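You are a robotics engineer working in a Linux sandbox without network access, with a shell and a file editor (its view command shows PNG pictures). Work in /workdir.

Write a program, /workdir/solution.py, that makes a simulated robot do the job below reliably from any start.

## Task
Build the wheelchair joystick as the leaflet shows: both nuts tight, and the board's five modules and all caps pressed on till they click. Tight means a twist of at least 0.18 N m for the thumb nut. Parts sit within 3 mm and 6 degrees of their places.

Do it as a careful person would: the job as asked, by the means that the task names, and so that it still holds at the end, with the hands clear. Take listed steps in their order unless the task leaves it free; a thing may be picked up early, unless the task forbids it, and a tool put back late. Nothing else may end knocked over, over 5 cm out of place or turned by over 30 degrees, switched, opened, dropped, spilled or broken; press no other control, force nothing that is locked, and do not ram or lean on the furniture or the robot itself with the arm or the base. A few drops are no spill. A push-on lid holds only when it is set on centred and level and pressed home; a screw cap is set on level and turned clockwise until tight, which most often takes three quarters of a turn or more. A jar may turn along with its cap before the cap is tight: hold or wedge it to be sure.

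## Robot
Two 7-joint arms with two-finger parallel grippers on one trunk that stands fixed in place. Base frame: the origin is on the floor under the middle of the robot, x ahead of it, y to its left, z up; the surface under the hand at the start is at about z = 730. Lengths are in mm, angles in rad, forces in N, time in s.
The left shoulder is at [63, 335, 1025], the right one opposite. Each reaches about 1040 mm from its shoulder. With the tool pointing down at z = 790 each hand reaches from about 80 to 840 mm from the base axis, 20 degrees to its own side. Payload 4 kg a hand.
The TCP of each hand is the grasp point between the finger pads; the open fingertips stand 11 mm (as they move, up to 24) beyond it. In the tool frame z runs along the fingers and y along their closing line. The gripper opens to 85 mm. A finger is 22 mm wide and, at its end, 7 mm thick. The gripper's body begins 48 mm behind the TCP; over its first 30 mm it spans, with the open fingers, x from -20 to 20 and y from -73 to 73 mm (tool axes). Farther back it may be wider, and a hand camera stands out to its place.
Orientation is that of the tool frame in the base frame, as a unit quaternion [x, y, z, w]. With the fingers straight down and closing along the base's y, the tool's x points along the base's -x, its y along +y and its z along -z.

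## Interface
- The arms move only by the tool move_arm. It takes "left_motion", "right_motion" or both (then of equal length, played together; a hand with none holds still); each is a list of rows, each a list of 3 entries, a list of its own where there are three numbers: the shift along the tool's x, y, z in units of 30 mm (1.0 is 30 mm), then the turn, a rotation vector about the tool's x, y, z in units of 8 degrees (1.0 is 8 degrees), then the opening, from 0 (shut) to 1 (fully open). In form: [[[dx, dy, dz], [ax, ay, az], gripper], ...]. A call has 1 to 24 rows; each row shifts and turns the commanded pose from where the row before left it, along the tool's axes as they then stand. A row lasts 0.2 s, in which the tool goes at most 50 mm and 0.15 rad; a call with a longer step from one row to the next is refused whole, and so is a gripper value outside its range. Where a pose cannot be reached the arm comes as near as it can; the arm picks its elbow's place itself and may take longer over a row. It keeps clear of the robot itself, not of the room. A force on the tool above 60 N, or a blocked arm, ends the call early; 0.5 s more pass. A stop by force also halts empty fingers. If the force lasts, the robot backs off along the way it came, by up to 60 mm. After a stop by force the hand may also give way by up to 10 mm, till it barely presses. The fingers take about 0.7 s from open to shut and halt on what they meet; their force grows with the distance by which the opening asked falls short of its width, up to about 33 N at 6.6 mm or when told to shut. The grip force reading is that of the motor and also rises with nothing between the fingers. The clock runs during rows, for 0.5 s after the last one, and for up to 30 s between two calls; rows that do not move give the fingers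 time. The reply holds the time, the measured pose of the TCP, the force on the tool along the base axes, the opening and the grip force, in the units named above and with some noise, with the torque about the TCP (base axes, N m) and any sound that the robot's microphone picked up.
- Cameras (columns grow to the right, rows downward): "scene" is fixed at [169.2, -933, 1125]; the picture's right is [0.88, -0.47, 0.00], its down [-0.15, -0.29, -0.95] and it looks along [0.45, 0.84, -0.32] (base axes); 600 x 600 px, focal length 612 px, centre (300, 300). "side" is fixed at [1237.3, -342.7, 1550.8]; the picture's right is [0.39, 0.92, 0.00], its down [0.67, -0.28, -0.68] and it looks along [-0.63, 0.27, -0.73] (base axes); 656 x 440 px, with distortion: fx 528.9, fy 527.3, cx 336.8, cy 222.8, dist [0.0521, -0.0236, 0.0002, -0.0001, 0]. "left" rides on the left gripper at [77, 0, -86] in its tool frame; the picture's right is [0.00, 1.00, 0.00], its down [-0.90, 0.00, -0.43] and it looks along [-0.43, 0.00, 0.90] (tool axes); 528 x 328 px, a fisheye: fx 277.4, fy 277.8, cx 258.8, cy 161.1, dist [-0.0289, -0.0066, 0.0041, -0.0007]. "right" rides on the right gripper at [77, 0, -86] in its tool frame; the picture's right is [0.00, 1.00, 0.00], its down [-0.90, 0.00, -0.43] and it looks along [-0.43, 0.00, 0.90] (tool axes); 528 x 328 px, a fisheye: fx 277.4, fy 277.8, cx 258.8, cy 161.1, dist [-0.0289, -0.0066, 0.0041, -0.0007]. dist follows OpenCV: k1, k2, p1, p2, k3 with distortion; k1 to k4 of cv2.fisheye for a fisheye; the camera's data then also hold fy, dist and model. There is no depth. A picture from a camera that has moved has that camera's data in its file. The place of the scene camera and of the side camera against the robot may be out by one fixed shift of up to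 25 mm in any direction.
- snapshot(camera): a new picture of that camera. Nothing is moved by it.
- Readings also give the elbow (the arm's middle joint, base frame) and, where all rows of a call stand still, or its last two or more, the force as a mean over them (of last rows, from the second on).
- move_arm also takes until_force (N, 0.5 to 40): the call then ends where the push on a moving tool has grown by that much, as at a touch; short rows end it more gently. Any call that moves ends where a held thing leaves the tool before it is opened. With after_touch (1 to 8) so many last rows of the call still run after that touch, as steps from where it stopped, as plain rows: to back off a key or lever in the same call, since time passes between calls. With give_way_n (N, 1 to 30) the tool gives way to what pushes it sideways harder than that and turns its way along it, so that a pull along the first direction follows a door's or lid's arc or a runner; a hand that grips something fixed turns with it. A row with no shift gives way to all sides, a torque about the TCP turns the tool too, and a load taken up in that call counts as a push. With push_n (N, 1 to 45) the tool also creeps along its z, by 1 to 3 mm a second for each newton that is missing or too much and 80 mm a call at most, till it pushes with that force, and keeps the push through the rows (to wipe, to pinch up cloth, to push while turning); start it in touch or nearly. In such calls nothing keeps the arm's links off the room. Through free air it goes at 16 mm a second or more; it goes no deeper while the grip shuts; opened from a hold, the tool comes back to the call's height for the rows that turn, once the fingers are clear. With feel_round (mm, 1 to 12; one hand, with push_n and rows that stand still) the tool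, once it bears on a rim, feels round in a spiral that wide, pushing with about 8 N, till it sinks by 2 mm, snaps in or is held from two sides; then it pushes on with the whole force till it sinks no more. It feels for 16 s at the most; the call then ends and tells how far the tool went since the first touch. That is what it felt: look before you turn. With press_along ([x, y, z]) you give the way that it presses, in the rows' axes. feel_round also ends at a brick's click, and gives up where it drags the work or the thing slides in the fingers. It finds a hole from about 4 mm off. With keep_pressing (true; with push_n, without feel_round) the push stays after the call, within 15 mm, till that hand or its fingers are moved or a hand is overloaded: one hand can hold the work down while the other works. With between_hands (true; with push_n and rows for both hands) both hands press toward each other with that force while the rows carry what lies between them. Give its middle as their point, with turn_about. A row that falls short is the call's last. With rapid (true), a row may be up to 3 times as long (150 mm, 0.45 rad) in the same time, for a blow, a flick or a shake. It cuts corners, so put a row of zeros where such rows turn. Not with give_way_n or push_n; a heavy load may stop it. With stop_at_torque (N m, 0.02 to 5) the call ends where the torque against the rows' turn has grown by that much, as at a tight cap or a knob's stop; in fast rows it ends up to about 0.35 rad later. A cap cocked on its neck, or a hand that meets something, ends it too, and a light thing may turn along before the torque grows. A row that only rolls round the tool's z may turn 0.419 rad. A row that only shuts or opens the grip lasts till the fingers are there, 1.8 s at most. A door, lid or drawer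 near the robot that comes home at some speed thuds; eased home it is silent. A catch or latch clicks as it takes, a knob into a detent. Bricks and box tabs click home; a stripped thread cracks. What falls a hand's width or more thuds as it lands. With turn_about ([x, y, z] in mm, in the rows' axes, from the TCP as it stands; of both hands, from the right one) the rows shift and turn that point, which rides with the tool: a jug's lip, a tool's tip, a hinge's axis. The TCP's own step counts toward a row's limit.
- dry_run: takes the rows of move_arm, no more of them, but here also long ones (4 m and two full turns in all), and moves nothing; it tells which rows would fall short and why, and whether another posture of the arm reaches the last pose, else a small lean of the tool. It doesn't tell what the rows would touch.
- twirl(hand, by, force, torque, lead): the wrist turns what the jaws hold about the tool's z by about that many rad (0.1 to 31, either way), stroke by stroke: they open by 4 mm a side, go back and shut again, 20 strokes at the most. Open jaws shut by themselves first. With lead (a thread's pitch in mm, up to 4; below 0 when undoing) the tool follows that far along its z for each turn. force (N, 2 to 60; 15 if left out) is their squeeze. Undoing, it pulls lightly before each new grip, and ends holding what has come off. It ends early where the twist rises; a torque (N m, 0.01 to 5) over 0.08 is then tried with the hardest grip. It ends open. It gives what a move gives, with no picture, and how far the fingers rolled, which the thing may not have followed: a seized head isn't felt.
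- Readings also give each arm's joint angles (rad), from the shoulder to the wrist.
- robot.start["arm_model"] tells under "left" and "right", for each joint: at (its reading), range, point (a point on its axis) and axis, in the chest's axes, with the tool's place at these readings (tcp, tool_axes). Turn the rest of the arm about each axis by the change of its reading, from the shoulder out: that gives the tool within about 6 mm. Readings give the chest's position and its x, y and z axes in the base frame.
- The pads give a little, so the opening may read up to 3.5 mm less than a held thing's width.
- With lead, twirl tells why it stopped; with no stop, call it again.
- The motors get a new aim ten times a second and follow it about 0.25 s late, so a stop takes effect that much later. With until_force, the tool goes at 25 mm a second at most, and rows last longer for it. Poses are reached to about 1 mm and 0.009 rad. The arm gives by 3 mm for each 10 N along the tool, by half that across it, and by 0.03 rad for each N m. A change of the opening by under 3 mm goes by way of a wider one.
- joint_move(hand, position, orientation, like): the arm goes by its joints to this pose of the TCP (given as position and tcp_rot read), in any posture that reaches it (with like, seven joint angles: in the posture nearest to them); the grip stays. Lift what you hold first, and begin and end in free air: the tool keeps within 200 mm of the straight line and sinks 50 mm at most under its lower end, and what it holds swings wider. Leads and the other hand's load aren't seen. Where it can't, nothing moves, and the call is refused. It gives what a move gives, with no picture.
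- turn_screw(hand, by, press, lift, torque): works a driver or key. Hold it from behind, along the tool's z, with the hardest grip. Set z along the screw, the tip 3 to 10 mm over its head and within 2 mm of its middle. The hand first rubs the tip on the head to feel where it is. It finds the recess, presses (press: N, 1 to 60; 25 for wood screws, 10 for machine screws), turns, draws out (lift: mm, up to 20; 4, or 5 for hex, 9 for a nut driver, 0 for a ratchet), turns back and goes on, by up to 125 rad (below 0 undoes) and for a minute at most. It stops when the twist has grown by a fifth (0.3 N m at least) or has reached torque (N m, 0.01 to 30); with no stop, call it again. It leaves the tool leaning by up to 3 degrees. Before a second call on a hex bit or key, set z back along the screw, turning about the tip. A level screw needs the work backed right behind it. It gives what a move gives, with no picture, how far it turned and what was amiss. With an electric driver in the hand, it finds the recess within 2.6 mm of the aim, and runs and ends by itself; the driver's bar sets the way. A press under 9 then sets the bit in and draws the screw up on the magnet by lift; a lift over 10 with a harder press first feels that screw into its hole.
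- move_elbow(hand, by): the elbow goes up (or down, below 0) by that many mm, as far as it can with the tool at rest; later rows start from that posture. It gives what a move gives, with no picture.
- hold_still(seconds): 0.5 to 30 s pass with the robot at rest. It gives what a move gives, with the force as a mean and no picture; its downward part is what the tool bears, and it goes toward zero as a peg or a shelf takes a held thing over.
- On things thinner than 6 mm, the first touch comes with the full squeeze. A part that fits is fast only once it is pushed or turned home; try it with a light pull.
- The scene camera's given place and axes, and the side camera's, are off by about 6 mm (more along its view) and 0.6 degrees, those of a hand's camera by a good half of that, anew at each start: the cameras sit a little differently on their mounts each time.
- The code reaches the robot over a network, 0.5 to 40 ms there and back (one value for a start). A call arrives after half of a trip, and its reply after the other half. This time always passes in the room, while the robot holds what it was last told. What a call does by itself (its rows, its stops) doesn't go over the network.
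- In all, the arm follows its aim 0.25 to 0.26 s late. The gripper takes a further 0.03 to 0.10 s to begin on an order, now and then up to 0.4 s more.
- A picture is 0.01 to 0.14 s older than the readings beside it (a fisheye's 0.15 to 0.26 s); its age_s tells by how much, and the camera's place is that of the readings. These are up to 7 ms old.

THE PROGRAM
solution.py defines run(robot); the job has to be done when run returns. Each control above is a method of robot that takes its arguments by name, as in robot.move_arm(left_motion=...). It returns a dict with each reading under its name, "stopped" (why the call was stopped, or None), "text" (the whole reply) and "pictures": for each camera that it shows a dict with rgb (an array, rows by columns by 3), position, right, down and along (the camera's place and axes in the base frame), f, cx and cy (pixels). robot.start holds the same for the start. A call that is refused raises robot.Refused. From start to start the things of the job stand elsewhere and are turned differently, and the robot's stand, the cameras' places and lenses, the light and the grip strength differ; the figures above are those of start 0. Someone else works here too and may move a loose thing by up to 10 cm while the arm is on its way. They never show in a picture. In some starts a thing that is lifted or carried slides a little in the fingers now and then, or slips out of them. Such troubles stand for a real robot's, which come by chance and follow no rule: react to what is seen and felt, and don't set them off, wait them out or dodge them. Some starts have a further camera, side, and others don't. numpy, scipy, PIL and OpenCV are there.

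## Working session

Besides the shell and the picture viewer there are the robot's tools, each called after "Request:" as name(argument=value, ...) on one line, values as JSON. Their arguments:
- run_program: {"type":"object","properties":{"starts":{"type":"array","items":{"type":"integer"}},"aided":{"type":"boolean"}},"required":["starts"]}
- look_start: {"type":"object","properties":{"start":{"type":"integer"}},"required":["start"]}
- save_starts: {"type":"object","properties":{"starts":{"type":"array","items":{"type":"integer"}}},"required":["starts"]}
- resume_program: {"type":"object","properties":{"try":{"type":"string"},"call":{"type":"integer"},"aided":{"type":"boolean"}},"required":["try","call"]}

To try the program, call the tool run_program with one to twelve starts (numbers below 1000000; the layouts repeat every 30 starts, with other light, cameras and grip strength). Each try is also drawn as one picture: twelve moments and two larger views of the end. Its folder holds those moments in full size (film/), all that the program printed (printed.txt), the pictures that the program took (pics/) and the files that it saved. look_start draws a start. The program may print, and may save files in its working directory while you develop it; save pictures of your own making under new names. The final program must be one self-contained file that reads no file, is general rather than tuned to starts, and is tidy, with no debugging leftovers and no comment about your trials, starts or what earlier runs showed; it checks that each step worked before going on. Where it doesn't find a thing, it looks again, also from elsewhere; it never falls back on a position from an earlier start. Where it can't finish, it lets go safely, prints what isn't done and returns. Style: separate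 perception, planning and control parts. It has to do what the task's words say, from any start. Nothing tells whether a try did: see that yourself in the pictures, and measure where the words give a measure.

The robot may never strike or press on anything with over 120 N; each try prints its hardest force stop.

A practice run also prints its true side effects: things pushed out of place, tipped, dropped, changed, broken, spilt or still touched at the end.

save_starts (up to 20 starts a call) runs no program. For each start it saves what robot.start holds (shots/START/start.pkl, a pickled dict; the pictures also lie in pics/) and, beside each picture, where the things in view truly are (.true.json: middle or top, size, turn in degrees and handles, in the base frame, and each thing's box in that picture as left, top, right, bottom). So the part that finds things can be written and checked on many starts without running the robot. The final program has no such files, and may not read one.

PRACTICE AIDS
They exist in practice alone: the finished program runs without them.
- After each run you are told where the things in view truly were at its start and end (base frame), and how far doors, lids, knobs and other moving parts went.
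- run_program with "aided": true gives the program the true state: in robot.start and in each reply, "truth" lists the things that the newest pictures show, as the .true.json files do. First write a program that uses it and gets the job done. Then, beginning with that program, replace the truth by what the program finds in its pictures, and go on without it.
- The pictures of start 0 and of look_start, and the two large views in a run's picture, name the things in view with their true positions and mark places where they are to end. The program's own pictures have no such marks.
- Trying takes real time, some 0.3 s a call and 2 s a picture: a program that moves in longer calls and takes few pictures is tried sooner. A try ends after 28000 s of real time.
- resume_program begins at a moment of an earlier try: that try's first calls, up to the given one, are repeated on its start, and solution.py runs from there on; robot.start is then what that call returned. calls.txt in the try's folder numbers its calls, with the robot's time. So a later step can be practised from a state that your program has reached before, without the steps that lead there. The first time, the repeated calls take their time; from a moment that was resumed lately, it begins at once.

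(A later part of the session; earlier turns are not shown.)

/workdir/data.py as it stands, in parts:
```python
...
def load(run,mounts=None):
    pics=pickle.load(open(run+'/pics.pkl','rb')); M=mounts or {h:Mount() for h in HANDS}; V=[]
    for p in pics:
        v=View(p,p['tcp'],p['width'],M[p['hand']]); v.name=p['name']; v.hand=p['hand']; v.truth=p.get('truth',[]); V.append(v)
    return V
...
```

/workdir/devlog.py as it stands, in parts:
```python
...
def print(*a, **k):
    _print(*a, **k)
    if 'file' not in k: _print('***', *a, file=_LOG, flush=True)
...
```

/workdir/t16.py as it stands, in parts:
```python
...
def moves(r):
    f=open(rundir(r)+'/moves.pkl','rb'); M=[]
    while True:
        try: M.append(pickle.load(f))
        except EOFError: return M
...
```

View /workdir/tmp/ends_close.png

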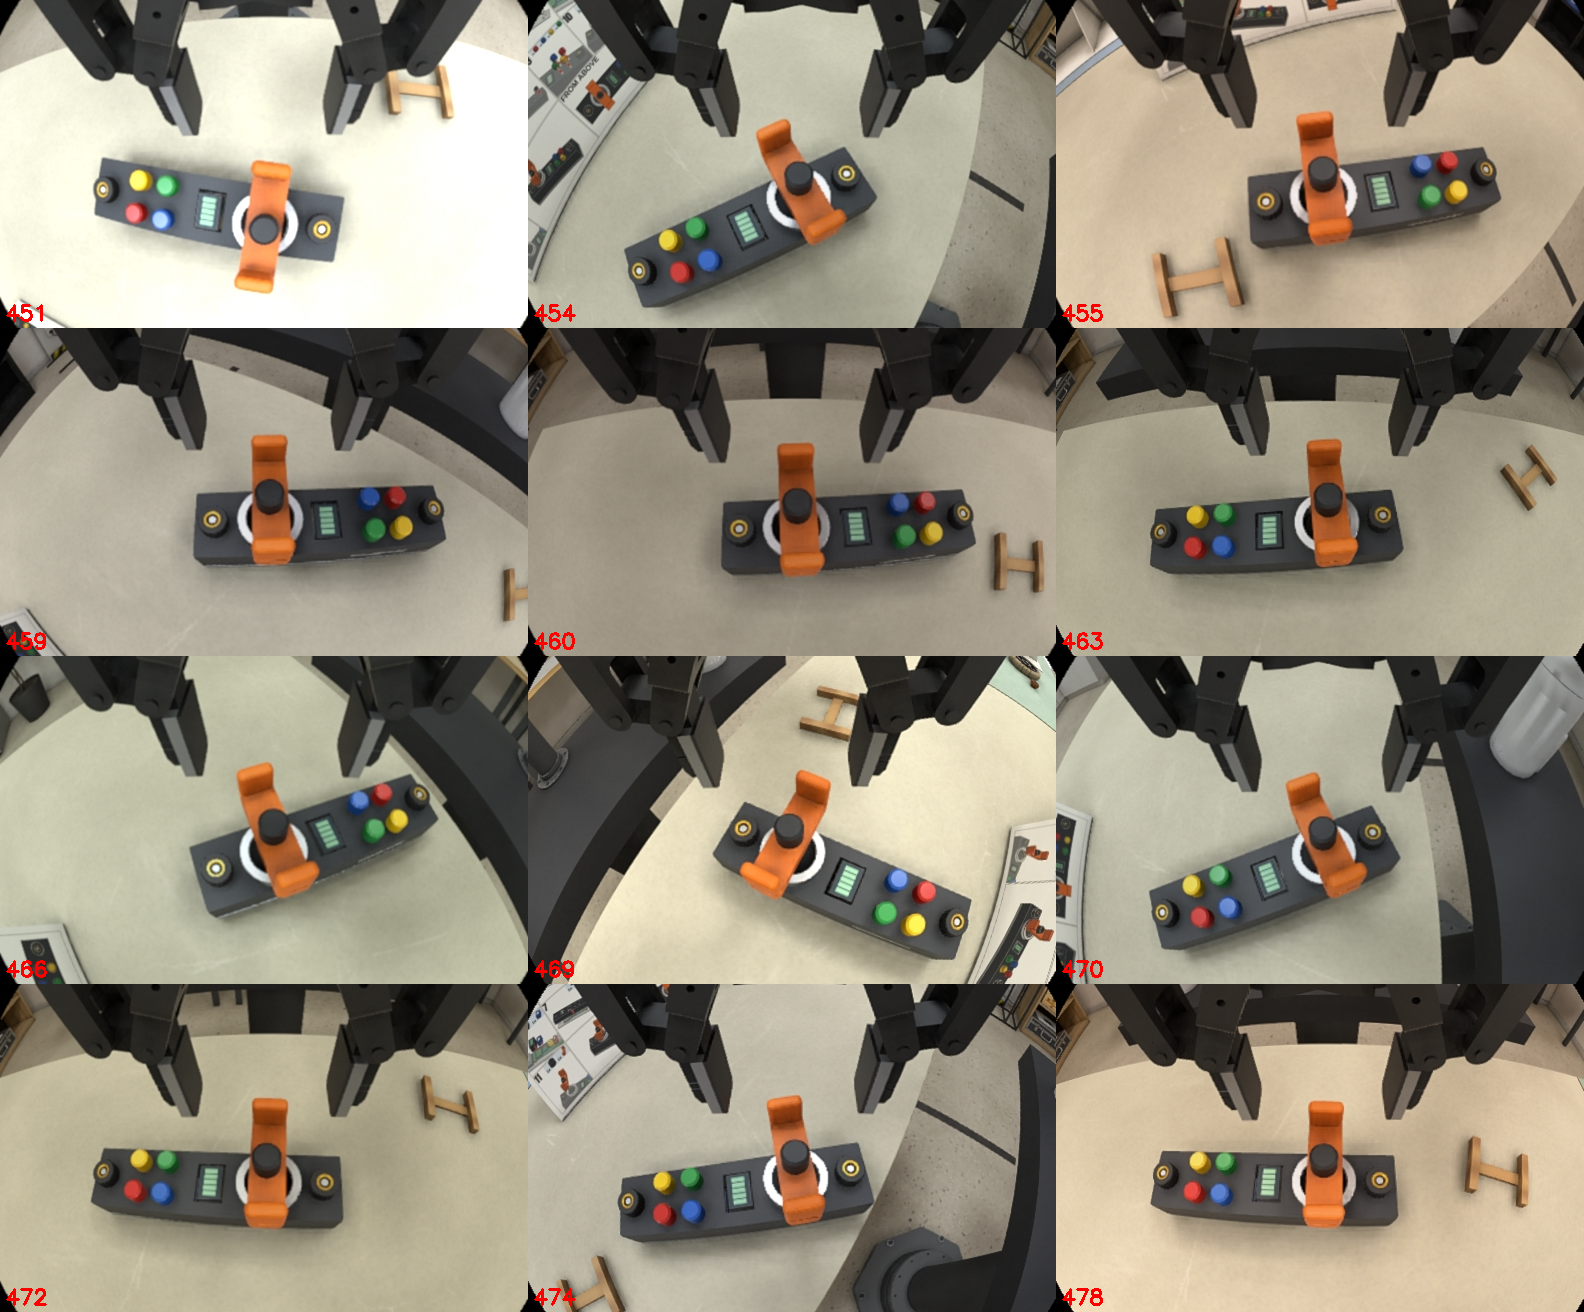

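View /workdir/tmp/ends_wide.png

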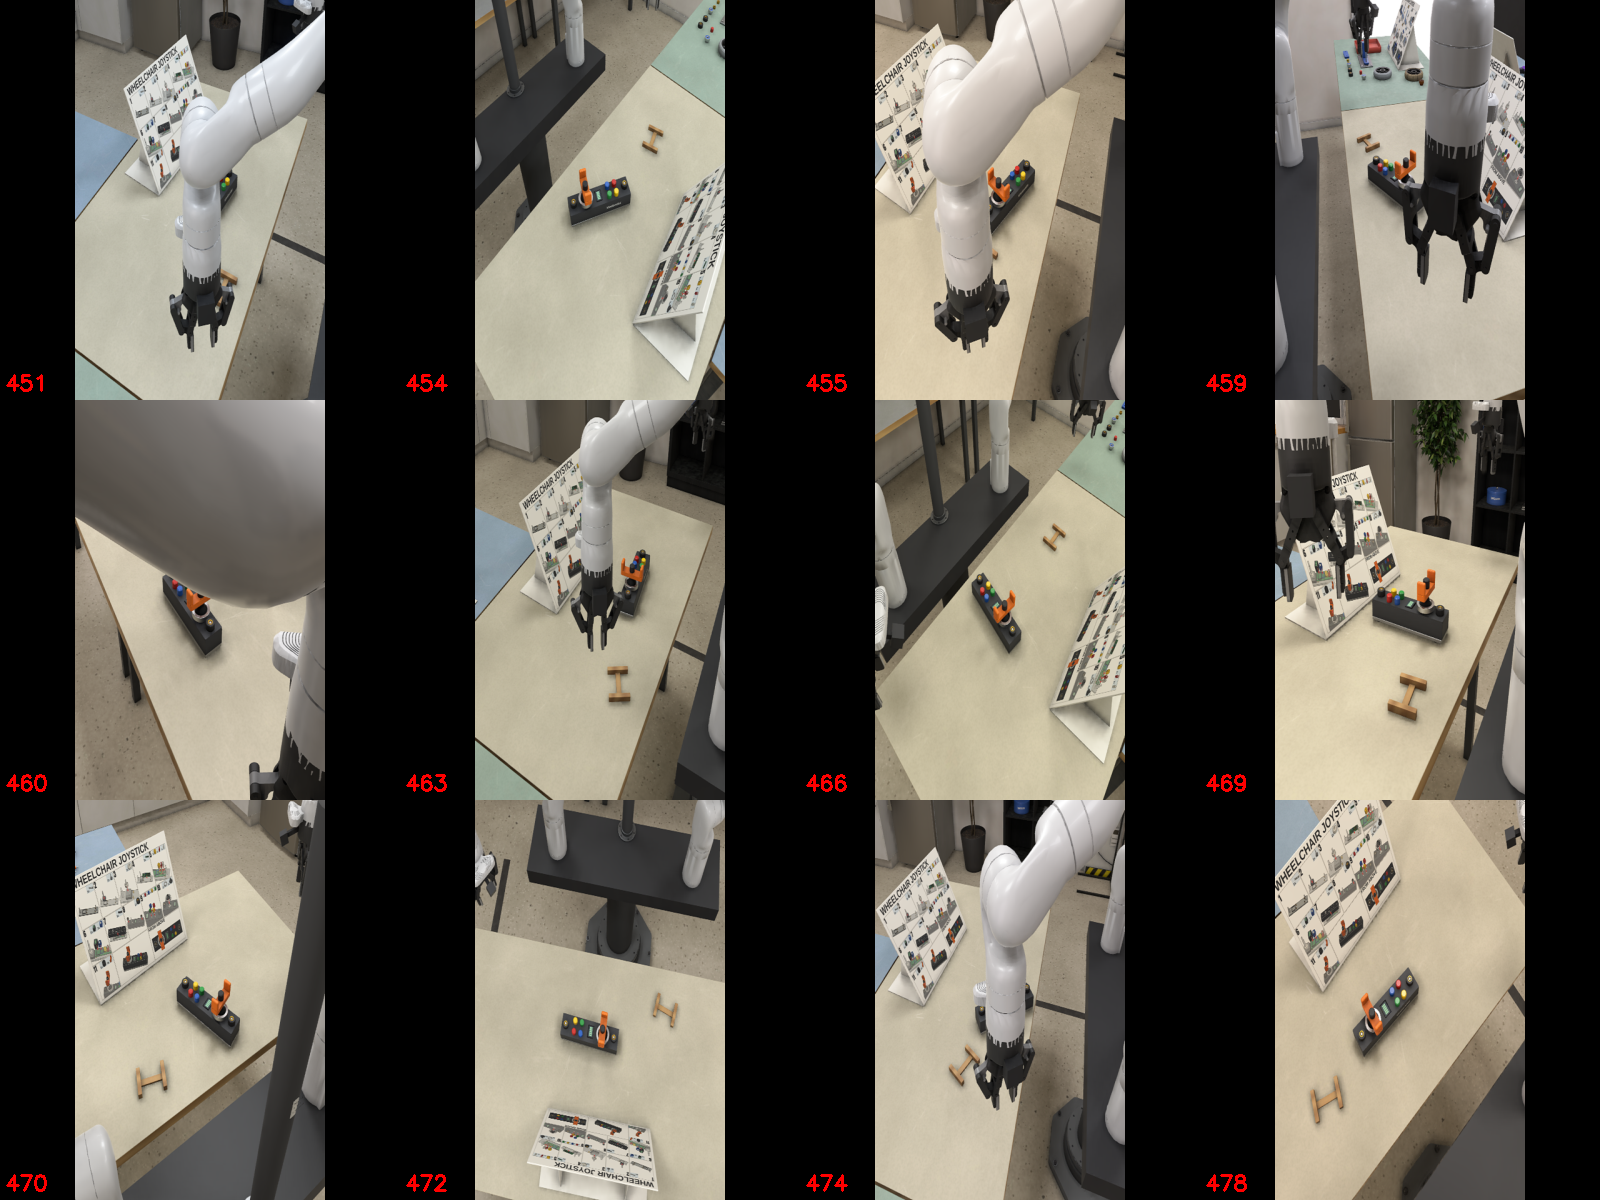

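```bash
cd /workdir && for s in 455 466 472 463; do echo $s; grep twirl runs/026_start$s/calls.txt | tr '\n' ';'; echo; done; cat > t70.py <<'P'
import pickle,glob,sys,numpy as np
for d in sorted(sum((glob.glob('runs/%s*'%a.replace('_','_start')) for a in sys.argv[1:]),[])):
    f=open(d+'/moves.pkl','rb'); M=[]
    while True:
        try: M.append(pickle.load(f))
        except Exception: break
    T=[];G=0
    for m in M:
        h=m['hand']; r=m['rep']
        if 'tighten.stroke' in m['where'] and r[h+'_gripper_width']<28:
            T.append(r[h+'_wrist_torque'][2]); G=r[h+'_grip_force']
        if m['name']=='twirl':
            print(d[5:],h[0],'grip %.0f'%G,'n',len(T),'mean %.3f'%np.mean(T),'last',T[-3:],'|',(r['stopped'] or 'None')[-75:]); T=[]
P
python3 t70.py 025 023 024
```

```text
455
311 597.9 s twirl;420 817.3 s twirl;448 880.7 s twirl;476 952.8 s twirl;504 1015.4 s twirl;532 1082.2 s twirl;
466
335 659.0 s twirl;363 749.6 s twirl;391 832.1 s twirl;483 1029.9 s twirl;511 1105.0 s twirl;
472
352 682.4 s twirl;450 892.6 s twirl;
463
269 516.1 s twirl;342 675.3 s twirl;
023_start100 l grip 0 n 0 mean nan last [] | the twist at the wrist rose to the torque asked for
023_start100 l grip 0 n 0 mean nan last [] | the twist at the wrist rose to the torque asked for
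023_start114 l grip 0 n 0 mean nan last [] | the twist at the wrist rose to the torque asked for
023_start114 r grip 0 n 0 mean nan last [] | the twist at the wrist rose to the torque asked for
023_start62 r grip 0 n 0 mean nan last [] | the twist at the wrist rose to the torque asked for
023_start62 r grip 0 n 0 mean nan last [] | the twist at the wrist rose to the torque asked for
023_start77 r grip 0 n 0 mean nan last [] | the twist at the wrist rose to the torque asked for
023_start77 r grip 0 n 0 mean nan last [] | the twist at the wrist rose to the torque asked for
023_start82 r grip 0 n 0 mean nan last [] | the twist at the wrist rose to the torque asked for
023_start82 l grip 0 n 0 mean nan last [] | the twist at the wrist rose to the torque asked for
023_start95 r grip 0 n 0 mean nan last [] | the twist at the wrist rose to the torque asked for
023_start95 l grip 0 n 0 mean nan last [] | the twist at the wrist rose to the torque asked for
024_start63 r grip 33 n 3 mean 0.283 last [0.31, 0.28, 0.26] | the twist at the wrist rose to the torque asked for
024_start63 l grip 33 n 4 mean 0.182 last [0.12, 0.21, 0.26] | the twist at the wrist rose to the torque asked for
024_start95 r grip 30 n 6 mean 0.195 last [0.07, 0.14, 0.24] | the twist at the wrist rose to the torque asked for
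024_start95 l grip 30 n 6 mean 0.265 last [0.22, 0.31, 0.26] | the twist at the wrist rose to the torque asked for
025_start420 r grip 43 n 3 mean 0.470 last [0.46, 0.48, 0.47] | the twist at the wrist rose to the torque asked for
025_start420 r grip 44 n 3 mean 0.163 last [0.13, 0.15, 0.21] | the twist at the wrist rose to the torque asked for
025_start422 r grip 21 n 12 mean 0.160 last [0.18, 0.24, 0.08] | the twist at the wrist rose to the torque asked for
025_start422 r grip 21 n 12 mean 0.096 last [0.08, -0.01, -0.02] | the twist at the wrist rose to the torque asked for
025_start423 r grip 42 n 3 mean 0.540 last [0.48, 0.6, 0.54] | the twist at the wrist rose to the torque asked for
025_start423 l grip 42 n 3 mean 0.583 last [0.6, 0.61, 0.54] | the twist at the wrist rose to the torque asked for
025_start426 r grip 44 n 3 mean 0.530 last [0.5, 0.51, 0.58] | the twist at the wrist rose to the torque asked for
025_start426 r grip 44 n 3 mean 0.083 last [0.2, -0.08, 0.13] | the twist at the wrist rose to the torque asked for
025_start427 r grip 32 n 4 mean 0.207 last [0.21, 0.23, 0.26] | the twist at the wrist rose to the torque asked for
025_start427 r grip 32 n 4 mean 0.382 last [0.32, 0.4, 0.4] | the twist at the wrist rose to the torque asked for
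025_start435 r grip 22 n 12 mean 0.058 last [0.02, 0.02, 0.06] | the twist at the wrist rose to the torque asked for
025_start435 r grip 22 n 12 mean 0.221 last [0.24, 0.15, 0.21] | the twist at the wrist rose to the torque asked for
025_start437 r grip 27 n 9 mean 0.210 last [0.24, 0.21, 0.24] | the twist at the wrist rose to the torque asked for
025_start437 r grip 27 n 9 mean 0.120 last [0.08, 0.14, 0.1] | the twist at the wrist rose to the torque asked for
025_start438 r grip 27 n 9 mean 0.048 last [0.06, -0.01, 0.16] | the twist at the wrist rose to the torque asked for
025_start438 r grip 27 n 9 mean 0.209 last [0.27, 0.2, 0.23] | the twist at the wrist rose to the torque asked for
025_start441 l grip 30 n 5 mean 0.140 last [0.19, 0.15, 0.02] | the twist at the wrist rose to the torque asked for
025_start441 l grip 31 n 5 mean 0.390 last [0.47, 0.45, 0.36] | the twist at the wrist rose to the torque asked for
025_start447 l grip 32 n 4 mean 0.233 last [0.22, 0.28, 0.26] | the twist at the wrist rose to the torque asked for
025_start447 r grip 31 n 4 mean 0.245 last [0.27, 0.14, 0.24] | the twist at the wrist rose to the torque asked for
025_start449 r grip 42 n 3 mean 0.170 last [0.18, 0.2, 0.13] | the twist at the wrist rose to the torque asked for
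025_start449 r grip 42 n 3 mean 0.287 last [0.26, 0.31, 0.29] | the twist at the wrist rose to the torque asked for
numpy/_core/fromnumeric.py:3860: RuntimeWarning: Mean of empty slice.
  return _methods._mean(a, axis=axis, dtype=dtype,
numpy/_core/_methods.py:144: RuntimeWarning: invalid value encountered in scalar divide
  ret = ret.dtype.type(ret / rcount)
```

```bash
cd /workdir && ls && cmp solution.py runs/026_start472/solution.py && wc -l solution.py src/*.py && cat mk.sh
```

```text
brief.sh
data.py
dev.py
dev1.py
dev_shapes.py
devlog.py
ds.py
e1.py
ed.py
ends.py
ex1.py
ex2.py
ex3.py
exlib.py
exlib2.py
fake.py
geo.py
lg.sh
lg2.sh
log.txt
mk.sh
mklay.py
mkset.py
moves.pkl
pics
runs
rv.py
shots
show.py
solution.py
solution_clean.py
spies.py
src
src_016
src_017
src_019
src_020
src_021
src_023
src_025
src_026
start0
t1.py
t10.py
t11.py
t12.py
t13.py
t14.py
t15.py
t16.py
t17.py
t18.py
t19.py
t2.py
t20.py
t21.py
t22.py
t23.py
t24.py
t25.py
t26.py
t27.py
t28.py
t29.py
t3.py
t30.py
t31.py
t32.py
t33.py
t34.py
t35.py
t36.py
t37.py
t38.py
t39.py
t4.py
t40.py
t41.py
t42.py
t43.py
t44.py
t45.py
t46.py
t47.py
t48.py
t49.py
t5.py
t50.py
t51.py
t52.py
t53.py
t54.py
t55.py
t56.py
t57.py
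t58.py
t59.py
t6.py
t60.py
t61.py
t62.py
t63.py
t64.py
t65.py
t66.py
t67.py
t68.py
t69.py
t7.py
t70.py
t8.py
t9.py
tmp
views.pkl
x1.py
x2.py
x3.py
x4.py
x5.py
x6.py
  2425 solution.py
    81 src/00_head.py
   160 src/10_shape.py
   335 src/20_parts.py
   167 src/30_view.py
   255 src/32_find.py
   232 src/34_measure.py
    50 src/36_fallen.py
   452 src/50_plan.py
   167 src/60_control.py
   510 src/70_job.py
  4834 total
#!/bin/sh
# mk.sh [dev]: builds solution.py
cd /workdir; python3 - "$@" <<'P'
import sys,glob
s='\n\n'.join(open(f).read().rstrip('\n')+'\n' for f in sorted(glob.glob('src/*.py')))
if len(sys.argv)>1:
    s+=open('devlog.py').read().replace("exec(open('/workdir/spies.py').read())",open('spies.py').read())
    for f in sys.argv[2:]: s+='\n'+open(f).read()
open('solution.py','w').write(s); print(len(s.splitlines()),'lines')
P
```

```bash
cd /workdir && cat src/70_job.py
```

```text
# ======================================================================================
# The job
# ======================================================================================

OVERVIEWS = ((520, -40), (580, 190), (540, 420))    # x, and y towards the hand's own side
OVERVIEW_HEIGHT = 1060.0
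NUDGES = [(0, 0, 0), (0.8, 0, 0), (-0.4, 0.7, 0), (-0.4, -0.7, 0), (0, 0, 0)]    # for a part that catches on the stick
ATTEMPTS = 20                                       # grips for one part
TIGHT = 0.2                                         # the twist, in N m, that a nut is tested with


class Failure(Exception):
    """The job cannot be finished."""


class Job:
    def __init__(self, robot):
        readings = dict(robot.start)
        self.arms = {hand: Arm(robot, hand, readings) for hand in HANDS}
        self.arm, self.scene, self.refusal = self.arms["right"], Scene(), robot.Refused
        self.shaken = False                         # something may have knocked the assembly

    # ---- getting about

    def travel(self, goal, opening=None, rest=0, margin=None):
        arm = self.arm
        if arm.cramped:
            arm.unwind(parking(arm.hand))
        bodies = hand_bodies(max(arm.width, opening)) if opening else arm.bodies
        route = plan_route(self.scene, arm.hand, arm.pose, arm.roll, goal, bodies, margin or (23 if arm.load else 18))
        if opening and opening != arm.opening:
            arm.move(route[:1], 25)
            arm.opening, route = opening, route[1:]
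        arm.move(route, 30 if arm.load else 48, rest)

    def park(self):
        self.travel(parking(self.arm.hand))

    def use(self, hand):
        if hand != self.arm.hand:
            self.park()
            self.arm = self.arms[hand]

    def withdraw(self, distance=LOOK_BACK):
        """Draws the hand straight back till it is clear of everything, and comes to rest."""
        arm = self.arm
        T = arm.pose
        arm.move([cleared(arm.bodies, backed(T, distance), self.scene.shapes(), 8, -T[:3, 2])], 20, rest=3)

    # ---- finding things

    def overview(self):
        """Pictures of the whole table: each hand takes those of its own side, then makes room."""
        views = {}
        other = next(hand for hand in HANDS if hand != self.arm.hand)
        for hand, places in ((self.arm.hand, OVERVIEWS[2:]), (other, OVERVIEWS), (self.arm.hand, OVERVIEWS[1::-1])):
            self.arm = self.arms[hand]
            for x, y in places:
                self.travel(tool_pose((x, y * SIDES[hand], OVERVIEW_HEIGHT), math.pi / 2 * SIDES[hand]), 85, rest=3)
                views.setdefault(hand, []).append(self.arm.look())
        return views

    def search_table(self, views):
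        """Looks for the missing parts; for the large ones before the leaflet, whose outline they may blur."""
        scene, table = self.scene, Map(sum(views.values(), []), (620, -30), (400, 700))
        scene.leaflet.pose = None
        search(table, scene, [part for part in scene.missing() if part.shape.radius > LARGE])
        table.blank(scene.shapes())
        scene.leaflet.pose = table.leaflet()
        search(table, scene, scene.missing())
        return table

    def survey(self):
        """Finds everything, and calibrates each camera on a group of parts that it sees from three sides."""
        scene, views = self.scene, self.overview()
        for hand in HANDS:
            calibrate_tint(views[hand])
        self.search_table(views)
        for hand in sorted(HANDS, key=lambda hand: hand != self.arm.hand):
            self.use(hand)
            things = [part for part in scene.parts if part.pose is not None]
            for T in plan_calibration(scene, hand, things, self.arm.bodies):
                self.travel(T, rest=3)
                views[hand].append(self.arm.look())
            if calibrate(views[hand], things) > 0.6:
                raise Failure(f"the {hand} camera could not be calibrated")
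        if scene.missing():
            self.search_table(views)
        places = [part.pose[:2, 3] for part in scene.parts if part.pose is not None]
        scene.area = cv2.convexHull(np.float32(places))
        scene.note_rest()

    def looks(self, place, distance, count):
        """Yields pictures of a place from so many sides."""
        options = {hand: plan_vantages(self.scene, hand, place, distance, hand_bodies(85)) for hand in HANDS}
        self.use(min(HANDS, key=lambda h: options[h][0][0] + (h != self.arm.hand) if options[h] else NO_WAY))
        for T in spread_out(self.arm.hand, options[self.arm.hand], count, self.arm.roll):
            self.travel(T, 85, rest=3)
            yield self.arm.look()

    def look_round(self, part, place, radius, distance, bar=SEEN):
        """Looks for a part on the table within radius of a place; tells whether it was found."""
        views = []
        for view in self.looks(place, distance, 2):
            views.append(view)
            search(Map(views, place, (radius + part.shape.radius,) * 2), self.scene, [part], bar)
            if part.pose is not None:
                return True
        return False

    def assembly_views(self, place):
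        """Three pictures of the assembly near a place, and whether they show the base; its pose is refined by them."""
        base = self.scene.base
        along = np.clip(apply(inverse(base.pose), place)[0], -60, 60)
        views = list(self.looks(apply(base.pose, (along, 0, 0)), 170, 3))
        starts = [base.pose] + [T for view in views if (T := track_base(view, self.scene)) is not None]
        base.pose, share = max((fit(views, base.shape, T, self.scene.shapes(base), (2, 2, 0, 0, 0, 0.02))
                                for T in starts), key=lambda found: found[1])
        return views, share > 0.4

    def look_on_assembly(self, part, bar):
        """Looks whether a part that was dropped lies on the assembly or leans against it; tells whether it does."""
        scene = self.scene
        if part is scene.base or not part.lifted or scene.base.pose is None:
            return False
        if (np.abs(apply(inverse(scene.base.pose), part.last_place)[:2]) - (160, 70) > part.shape.radius).any():
            return False
        on_table, part.pose = part.pose, None
        views, _ = self.assembly_views(part.last_place)
        if not part.clicks and on_its_seat(views, scene, part):
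            part.on_stud = bool(part.thread)
            if part.lies_loose:
                scene.attach(part)
            return True
        score, T = find_perched(views, scene, part)
        part.perched = score - 0.06 * part.doubts(T) > bar
        part.pose = T if part.perched else on_table
        return part.perched

    def seek(self, part):
        """Looks for a part round its last place, on the assembly, all over the table, and at whatever might be it."""
        scene, base = self.scene, self.scene.base
        if part.last_place is not None and self.look_round(part, part.last_place, 150, 190):
            if part.lifted and part is not base and gap(part.shape, part.pose, base.shape, base.pose, 3) < 1:
                self.look_on_assembly(part, PERCHED)
            return
        if self.look_on_assembly(part, PERCHED):
            return
        self.park()
        table = self.search_table(self.overview())
        if part.pose is None:
            places = hints(table, scene, part)
            if not (any(self.look_round(part, at, 60, 110) for at in places)
                    or self.look_on_assembly(part, FAINTLY_PERCHED)
                    or any(self.look_round(part, at, 60, 110, FAINT) for at in places)):
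                raise Failure(f"the {part.name} was not found")

    def inspect(self):
        """Looks whether the base, and what lies loose on it, is still in place; tells whether it is."""
        scene = self.scene
        views, seen = self.assembly_views(apply(scene.base.pose, (STICK_X, 0, 0)))
        if not seen:
            scene.base.lose(refuted=True)
            return False
        self.shaken = False
        thrown = [part for part in scene.exposed() if not on_its_seat(views, scene, part)]
        for part in thrown:
            print(f"The {part.name} is off its seat.")
            scene.detach(part)
        return not thrown

    def measure(self, view, part):
        """Measures a part in a view; tells whether it was there."""
        T = locate(view, self.scene, part)
        if T is None:
            part.lose(refuted=True)
        else:
            part.pose, part.last_place = T, None if part.last_place is None else T[:3, 3]
            self.scene.note_rest()
        return T is not None

    # ---- handling parts

    def plan(self, part, change_cost):
        transfer = plan_transfer(self.scene, part, {hand: change_cost * (hand != self.arm.hand) for hand in HANDS})
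        if transfer is None:
            part.lose(refuted=True)
            raise Setback(f"no way was found to reach the {part.name}")
        return transfer

    def size_up(self, wanted):
        """Looks closely at the wanted part, or at what has to be moved first; returns the transfer for that."""
        transfer = self.plan(wanted, 0.5)
        scene, part = self.scene, transfer.part
        self.use(transfer.hand)
        arm, tool, opening = self.arm, transfer.pick.tool, transfer.pick.opening
        vantage = cleared(hand_bodies(opening), backed(tool, LOOK_BACK), scene.shapes(), 18, -tool[:3, 2])
        self.travel(vantage, opening, rest=3)
        if part.perched:
            return transfer
        view = arm.look()
        self.measure(view, part)
        review(view, scene)
        for needed in (part, wanted, scene.base):
            if needed.pose is None:
                raise Setback(f"the {needed.name} has been moved")
        transfer = self.plan(wanted, 3)
        if transfer.hand != arm.hand or transfer.part is not part:
            raise Setback(f"the {part.name} has to be reached in another way")
        return transfer

    def pick(self, transfer):
        """Grips the part of a transfer and lifts it."""
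        arm, scene, part, tool, opening = self.arm, self.scene, transfer.part, transfer.pick.tool, transfer.pick.opening
        above = cleared(hand_bodies(opening), backed(tool, 12), scene.shapes(), 8, -tool[:3, 2])
        self.travel(above, opening, 2, margin=7)
        if arm.advance(backed(tool, 3), 5, 4):
            raise Setback(f"the fingers met something beside the {part.name}")
        if part.perched:
            arm.advance(tool, 1.5, 4)
            least, most = max(4, 0.6 * transfer.width), transfer.width + 4
        else:
            arm.move([tool], 5, rest=3)
            view = arm.look()
            if not still_there(view, scene, part):
                raise Setback(f"the {part.name} is not between the fingers")
            least, most = transfer.width - 1.8, transfer.width + 1.8 + 18 * abs(tool[2, 1])
        error = (inverse(arm.pose) @ part.pose - inverse(tool) @ part.pose)[:3, 3]
        arm.set_opening(0, 2)
        if not least < arm.width < most:
            if not part.perched:
                self.tell_apart(view, part)
            raise Setback(f"the fingers did not shut on the {part.name}")
        place = transfer.spot.place if transfer.spot else pose(*part.pose[:2, 3], TABLE, yaw_of(part.pose))
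        hold, width = shifted(transfer.hold, error * (1, 0, 1)), min(arm.width, transfer.width + 1.3)
        arm.load = Load(part, hold, width, place, askew=part.perched)
        self.shaken |= part.perched
        part.take_up()
        arm.move([shifted(arm.pose, 22 * UP)], 11)

    def tell_apart(self, view, part):
        """Swaps a part for one that looks like it and has the width that the fingers have found."""
        for other in self.scene.loose():
            if other is not part and not other.period and abs(other.grips[0].width - self.arm.width) < 0.8:
                if match(view, other.shape, [part.pose], 3, light=0.8)[0] > 0.85:
                    part.pose, other.pose = other.pose, part.pose
                    return

    def set_down(self, spot):
        """Sets the held part down on the table at that stop."""
        arm, scene, load = self.arm, self.scene, self.arm.load
        self.travel(cleared(arm.bodies, shifted(spot.tool, 30 * UP), scene.shapes(), 8), rest=2)
        arm.advance(shifted(spot.tool, -8 * UP), 3, 3)
        arm.let_go(spot.opening)
        load.part.pose, load.part.last_place = spot.place, spot.place[:3, 3]
        self.withdraw()
        if load.askew or all(abs(T[2, 2] - spot.place[2, 2]) > 0.05 for T in load.part.stances()):
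            load.part.lose()

    def aim(self, part):
        """Measures the seat of the held part; returns the stop there and the way off the seat."""
        arm, scene, load = self.arm, self.scene, self.arm.load
        stops = seat_stops(scene, arm.hand, part, load.hold, load.width)
        if not stops:
            raise Setback(f"the seat of the {part.name} cannot be reached")
        stop = min(stops, key=lambda stop: stop.cost + 0.15 * abs(roll_of(arm.hand, stop.tool) - arm.roll))
        on_seat = inverse(scene.base.pose @ part.seat) @ stop.tool
        self.travel(plan_seat_view(scene, arm.hand, stop.tool, arm.bodies), rest=3)
        view = arm.look()
        found = locate(view, scene, scene.base)
        if found is None:
            self.shaken = True
            raise Setback("the base is not where it was")
        scene.base.pose = found
        seat, way_off = measure_seat(view, scene, part)
        return replace(stop, tool=pose(*seat[:3, 3] + UP * part.thread, yaw_of(seat)) @ on_seat), way_off

    def seat(self, part):
        """Lowers the held part onto its seat; returns the stop there."""
        arm = self.arm
        for _ in range(2):
            stop, way_off = self.aim(part)
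            obstacles = self.scene.shapes()
            high, above = (cleared(arm.bodies, shifted(stop.tool, margin * way_off), obstacles, margin, way_off)
                           for margin in (21, 7))
            self.travel(high, rest=2, margin=19)
            if not arm.advance(above, 5, 4):
                arm.settle(above)
            for count, nudge in enumerate(NUDGES if part.on_stick else NUDGES[:1]):
                tool = shifted(stop.tool, nudge)
                if count:
                    arm.move([shifted(tool, (arm.pose[2, 3] - tool[2, 3] + 4) * way_off)], 2, rest=2)
                if self.start_nut(stop) if part.thread else self.lower(part, tool, way_off):
                    return stop
            self.withdraw(10)
        if part.dropped:
            part.uprightness = -4.0
        raise Setback(f"the {part.name} did not go onto its seat")

    def touch_down(self, tool, way_off=UP):
        """Goes down to a little beyond tool, ever more gently; tells whether something was touched."""
        arm = self.arm
        return arm.advance(shifted(tool, 4 * way_off), 2.5, 2.5) or arm.advance(shifted(tool, -5 * UP), 1.2, 2)

    def lower(self, part, tool, way_off):
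        """Goes down to tool, and works the part in where it catches; tells whether it is home."""
        arm = self.arm

        def height():
            return arm.pose[2, 3] - tool[2, 3]

        def home():
            return arm.sounds[-1:] == ["snap"] if part.clicks else -4 < height() < part.slack

        def push(force):
            arm.advance(shifted(arm.pose, -UP * (max(height(), 0) + 3 + 0.6 * force)), 1.2, force)

        arm.sounds.clear()
        if not self.touch_down(tool, way_off) or height() > part.rim[1]:
            return home() and part.clicks
        if not home():
            push(12 if part.clicks else 5)
        if part.on_stick and height() > part.rim[0] + 2:
            return False
        if not home() and part.period and height() > 2:
            arm.wiggle_in()
        if not home() and height() > part.rim[0] and not part.on_stick:
            arm.feel_in()
        for force in (16, 22) * part.clicks:
            if not home():
                push(force)
        return home()

    def start_nut(self, stop):
        """Sets the held nut on its stud and gives it a first turn; tells whether it is down, or holds a light pull."""
        arm, angle = self.arm, min(stop.stroke, 1.1)
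        if not self.touch_down(stop.tool) or arm.pose[2, 3] > stop.tool[2, 3] + 14:
            return False
        for angles, force in (([angle], 4), ([-angle, angle], 7)):
            arm.twist_in(angles, force)
            if arm.pose[2, 3] < stop.tool[2, 3] + 2.2:
                return True
        return arm.advance(shifted(arm.pose, 6 * UP), 1, 2.5)

    def reach_nut(self, part):
        """Takes an open hand down round a nut that is on its stud; returns the stop there."""
        hold, width, _ = next(holds_of(part, TABLE))
        options = [(stop, hand) for hand in HANDS for stop in seat_stops(self.scene, hand, part, hold, width)]
        if not options:
            raise Failure(f"the {part.name} cannot be reached")
        stop, hand = min(options, key=lambda option: option[0].cost)
        stop.tool, part.on_stud = shifted(stop.tool, UP * part.thread), False
        self.use(hand)
        self.travel(backed(stop.tool, LOOK_BACK), stop.opening, rest=2)
        if self.arm.advance(stop.tool, 5, 4):
            raise Setback(f"the fingers met something beside the {part.name}")
        return stop

    def screw_down(self, part, stop):
        """Turns a nut that stands between the open fingers down its thread, stroke by stroke, till it is tight."""
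        arm, stroke, wide = self.arm, stop.stroke, stop.opening
        first = shifted(stop.tool, UP * (NUT_RISE - part.thread))
        arm.move([first], 5, rest=2)
        arm.settle(first, 0.7)
        turned = 0.0
        while turned < 2 * math.pi * part.thread / THREAD_PITCH + 25:
            stopped, angle = self.stroke(first, stroke, wide, stop_at_torque=0.1)
            turned += max(2 * stopped, angle)
            if stopped and self.tighten(first, stroke, wide):
                return
        raise Failure(f"the {part.name} did not get tight")

    def stroke(self, first, angle, wide, **options):
        """Grips, turns clockwise, opens and turns back to first; tells whether and after how far it was stopped."""
        arm = self.arm
        stopped = arm.turn(angle, 0, **options)
        if arm.width < wide - 14:
            raise Setback("the nut is no longer between the fingers")
        turned = roll_of(arm.hand, first) - roll_of(arm.hand, arm.pose)
        arm.turn(-turned or 0.01, wide)
        return stopped, turned

    def tighten(self, first, stroke, wide):
        """Turns a seated nut till the fingers slip on it, more often with a weak grip; tells whether it is tight."""
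        for _ in range(round(np.interp(self.arm.strength, (24, 34), (12, 3)))):
            self.stroke(first, min(stroke, 2.4), wide)
        tight = self.arm.meets_twist(TIGHT, min(stroke, 1.2))
        self.arm.move([first], 5, rest=1)
        return tight

    def fit(self, part, stop):
        """Lets go of a part on its seat, screws it down if it is a nut, and looks at the result."""
        self.arm.let_go(stop.opening)
        if part.thread:
            self.screw_down(part, stop)
        self.scene.attach(part)
        self.withdraw()
        view = self.arm.look()
        if self.measure(view, self.scene.base) and part.lies_loose and not on_its_seat([view], self.scene, part):
            self.scene.detach(part)
            raise Setback(f"the {part.name} is not on its seat")

    def recover(self):
        """Draws back after a setback and sets down what the hand still holds."""
        arm = self.arm
        if arm.load:
            self.withdraw(15)
            load, here = arm.load, arm.pose[:2, 3]
            part, start = load.part, shifted(load.place, [*here - load.place[:2, 3], 0])
            spot = plan_spot(self.scene, part, arm.hand, load.hold, load.width, start, here)
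            if spot is None:
                raise Failure(f"there is no room to set the {part.name} down")
            self.set_down(spot)
        else:
            arm.set_opening(max(arm.opening, arm.width + 8) if arm.opening < arm.width else arm.opening)
            if not arm.fell_short:
                self.withdraw(30)

    def advance_part(self, part):
        """Takes the next step with a part: finds it, moves it or what is in its way, or fits it."""
        for needed in (self.scene.base, part):
            if needed.pose is None:
                self.seek(needed)
        if part.fitted or self.shaken and not part.perched and not self.inspect():
            return
        if part.on_stud:
            self.fit(part, self.reach_nut(part))
            return
        transfer = self.size_up(part)
        self.pick(transfer)
        if transfer.spot is None:
            self.fit(part, self.seat(part))
        else:
            self.set_down(transfer.spot)
            if part.perched:
                part.lose()

    def assemble(self):
        """Fits the parts in their order, and goes on after setbacks."""
        troubled = False
        while waiting := self.scene.loose()[1:]:
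            part = waiting[0]
            part.attempts += 1
            if part.attempts > ATTEMPTS:
                raise Failure(f"the {part.name} could not be fitted")
            try:
                if troubled:
                    self.recover()
                troubled = False
                self.advance_part(part)
                if part.fitted:
                    print(f"Fitted the {part.name}.")
            except Setback as setback:
                print(f"Setback: {setback}.")
                self.shaken |= part.pose is None and part.lifted
                if part.perched:
                    part.lose(refuted=True)
                troubled = True

    def straighten_handle(self):
        """Looks at the handle, which turns freely on the stick, and sets it across the base again if need be."""
        scene, handle = self.scene, self.scene.part("handle")
        hold, width, _ = next(holds_of(handle, TABLE))
        for _ in range(4):
            if scene.base.pose is None:
                self.seek(scene.base)
            arm, seat = self.arm, scene.base.pose @ handle.seat
            vantages = plan_vantages(scene, arm.hand, seat[:3, 3], 190, arm.bodies)
            costs = [cost + 0.3 * abs(roll_of(arm.hand, T) - arm.roll) for cost, T in vantages]
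            self.travel(vantages[np.argmin(costs)][1], 60, rest=3)
            view = arm.look()
            if not self.measure(view, scene.base):
                continue
            T = measure_turned(view, scene, handle)
            turn = wrap(yaw_of(T) - yaw_of(scene.base.pose), math.pi)
            if abs(turn) < 0.05:
                return
            stops = stops_at(arm.hand, handle.equivalents(T), hold, width, scene.shapes(scene.base), LOOK_BACK)
            if stops:
                self.travel(backed(stops[0].tool, LOOK_BACK), width + 14)
                arm.advance(stops[0].tool, 5, 4)
                arm.turn(turn, width - 2, rest=1)
                arm.let_go(width + 14)
                self.withdraw()
        raise Failure("the handle does not stand across the base")

    def build(self):
        self.survey()
        self.assemble()
        self.straighten_handle()

    def leave(self):
        """Sets down what the hand still holds, and takes it out of the way."""
        for step in (self.recover, self.recover, self.park):
            if self.arm.load or step == self.park:
                try:
                    step()
                except (Failure, Setback, self.refusal) as failure:
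                    print(f"While leaving: {failure}.")


def run(robot):
    job = Job(robot)
    try:
        job.build()
        print("The joystick is built.")
    except (Failure, Setback, robot.Refused) as failure:
        missing = [part.name for part in job.scene.loose()[1:]]
        print(f"Stopped: {failure}. Not fitted: {', '.join(missing) or 'nothing'}.")
    job.leave()
```

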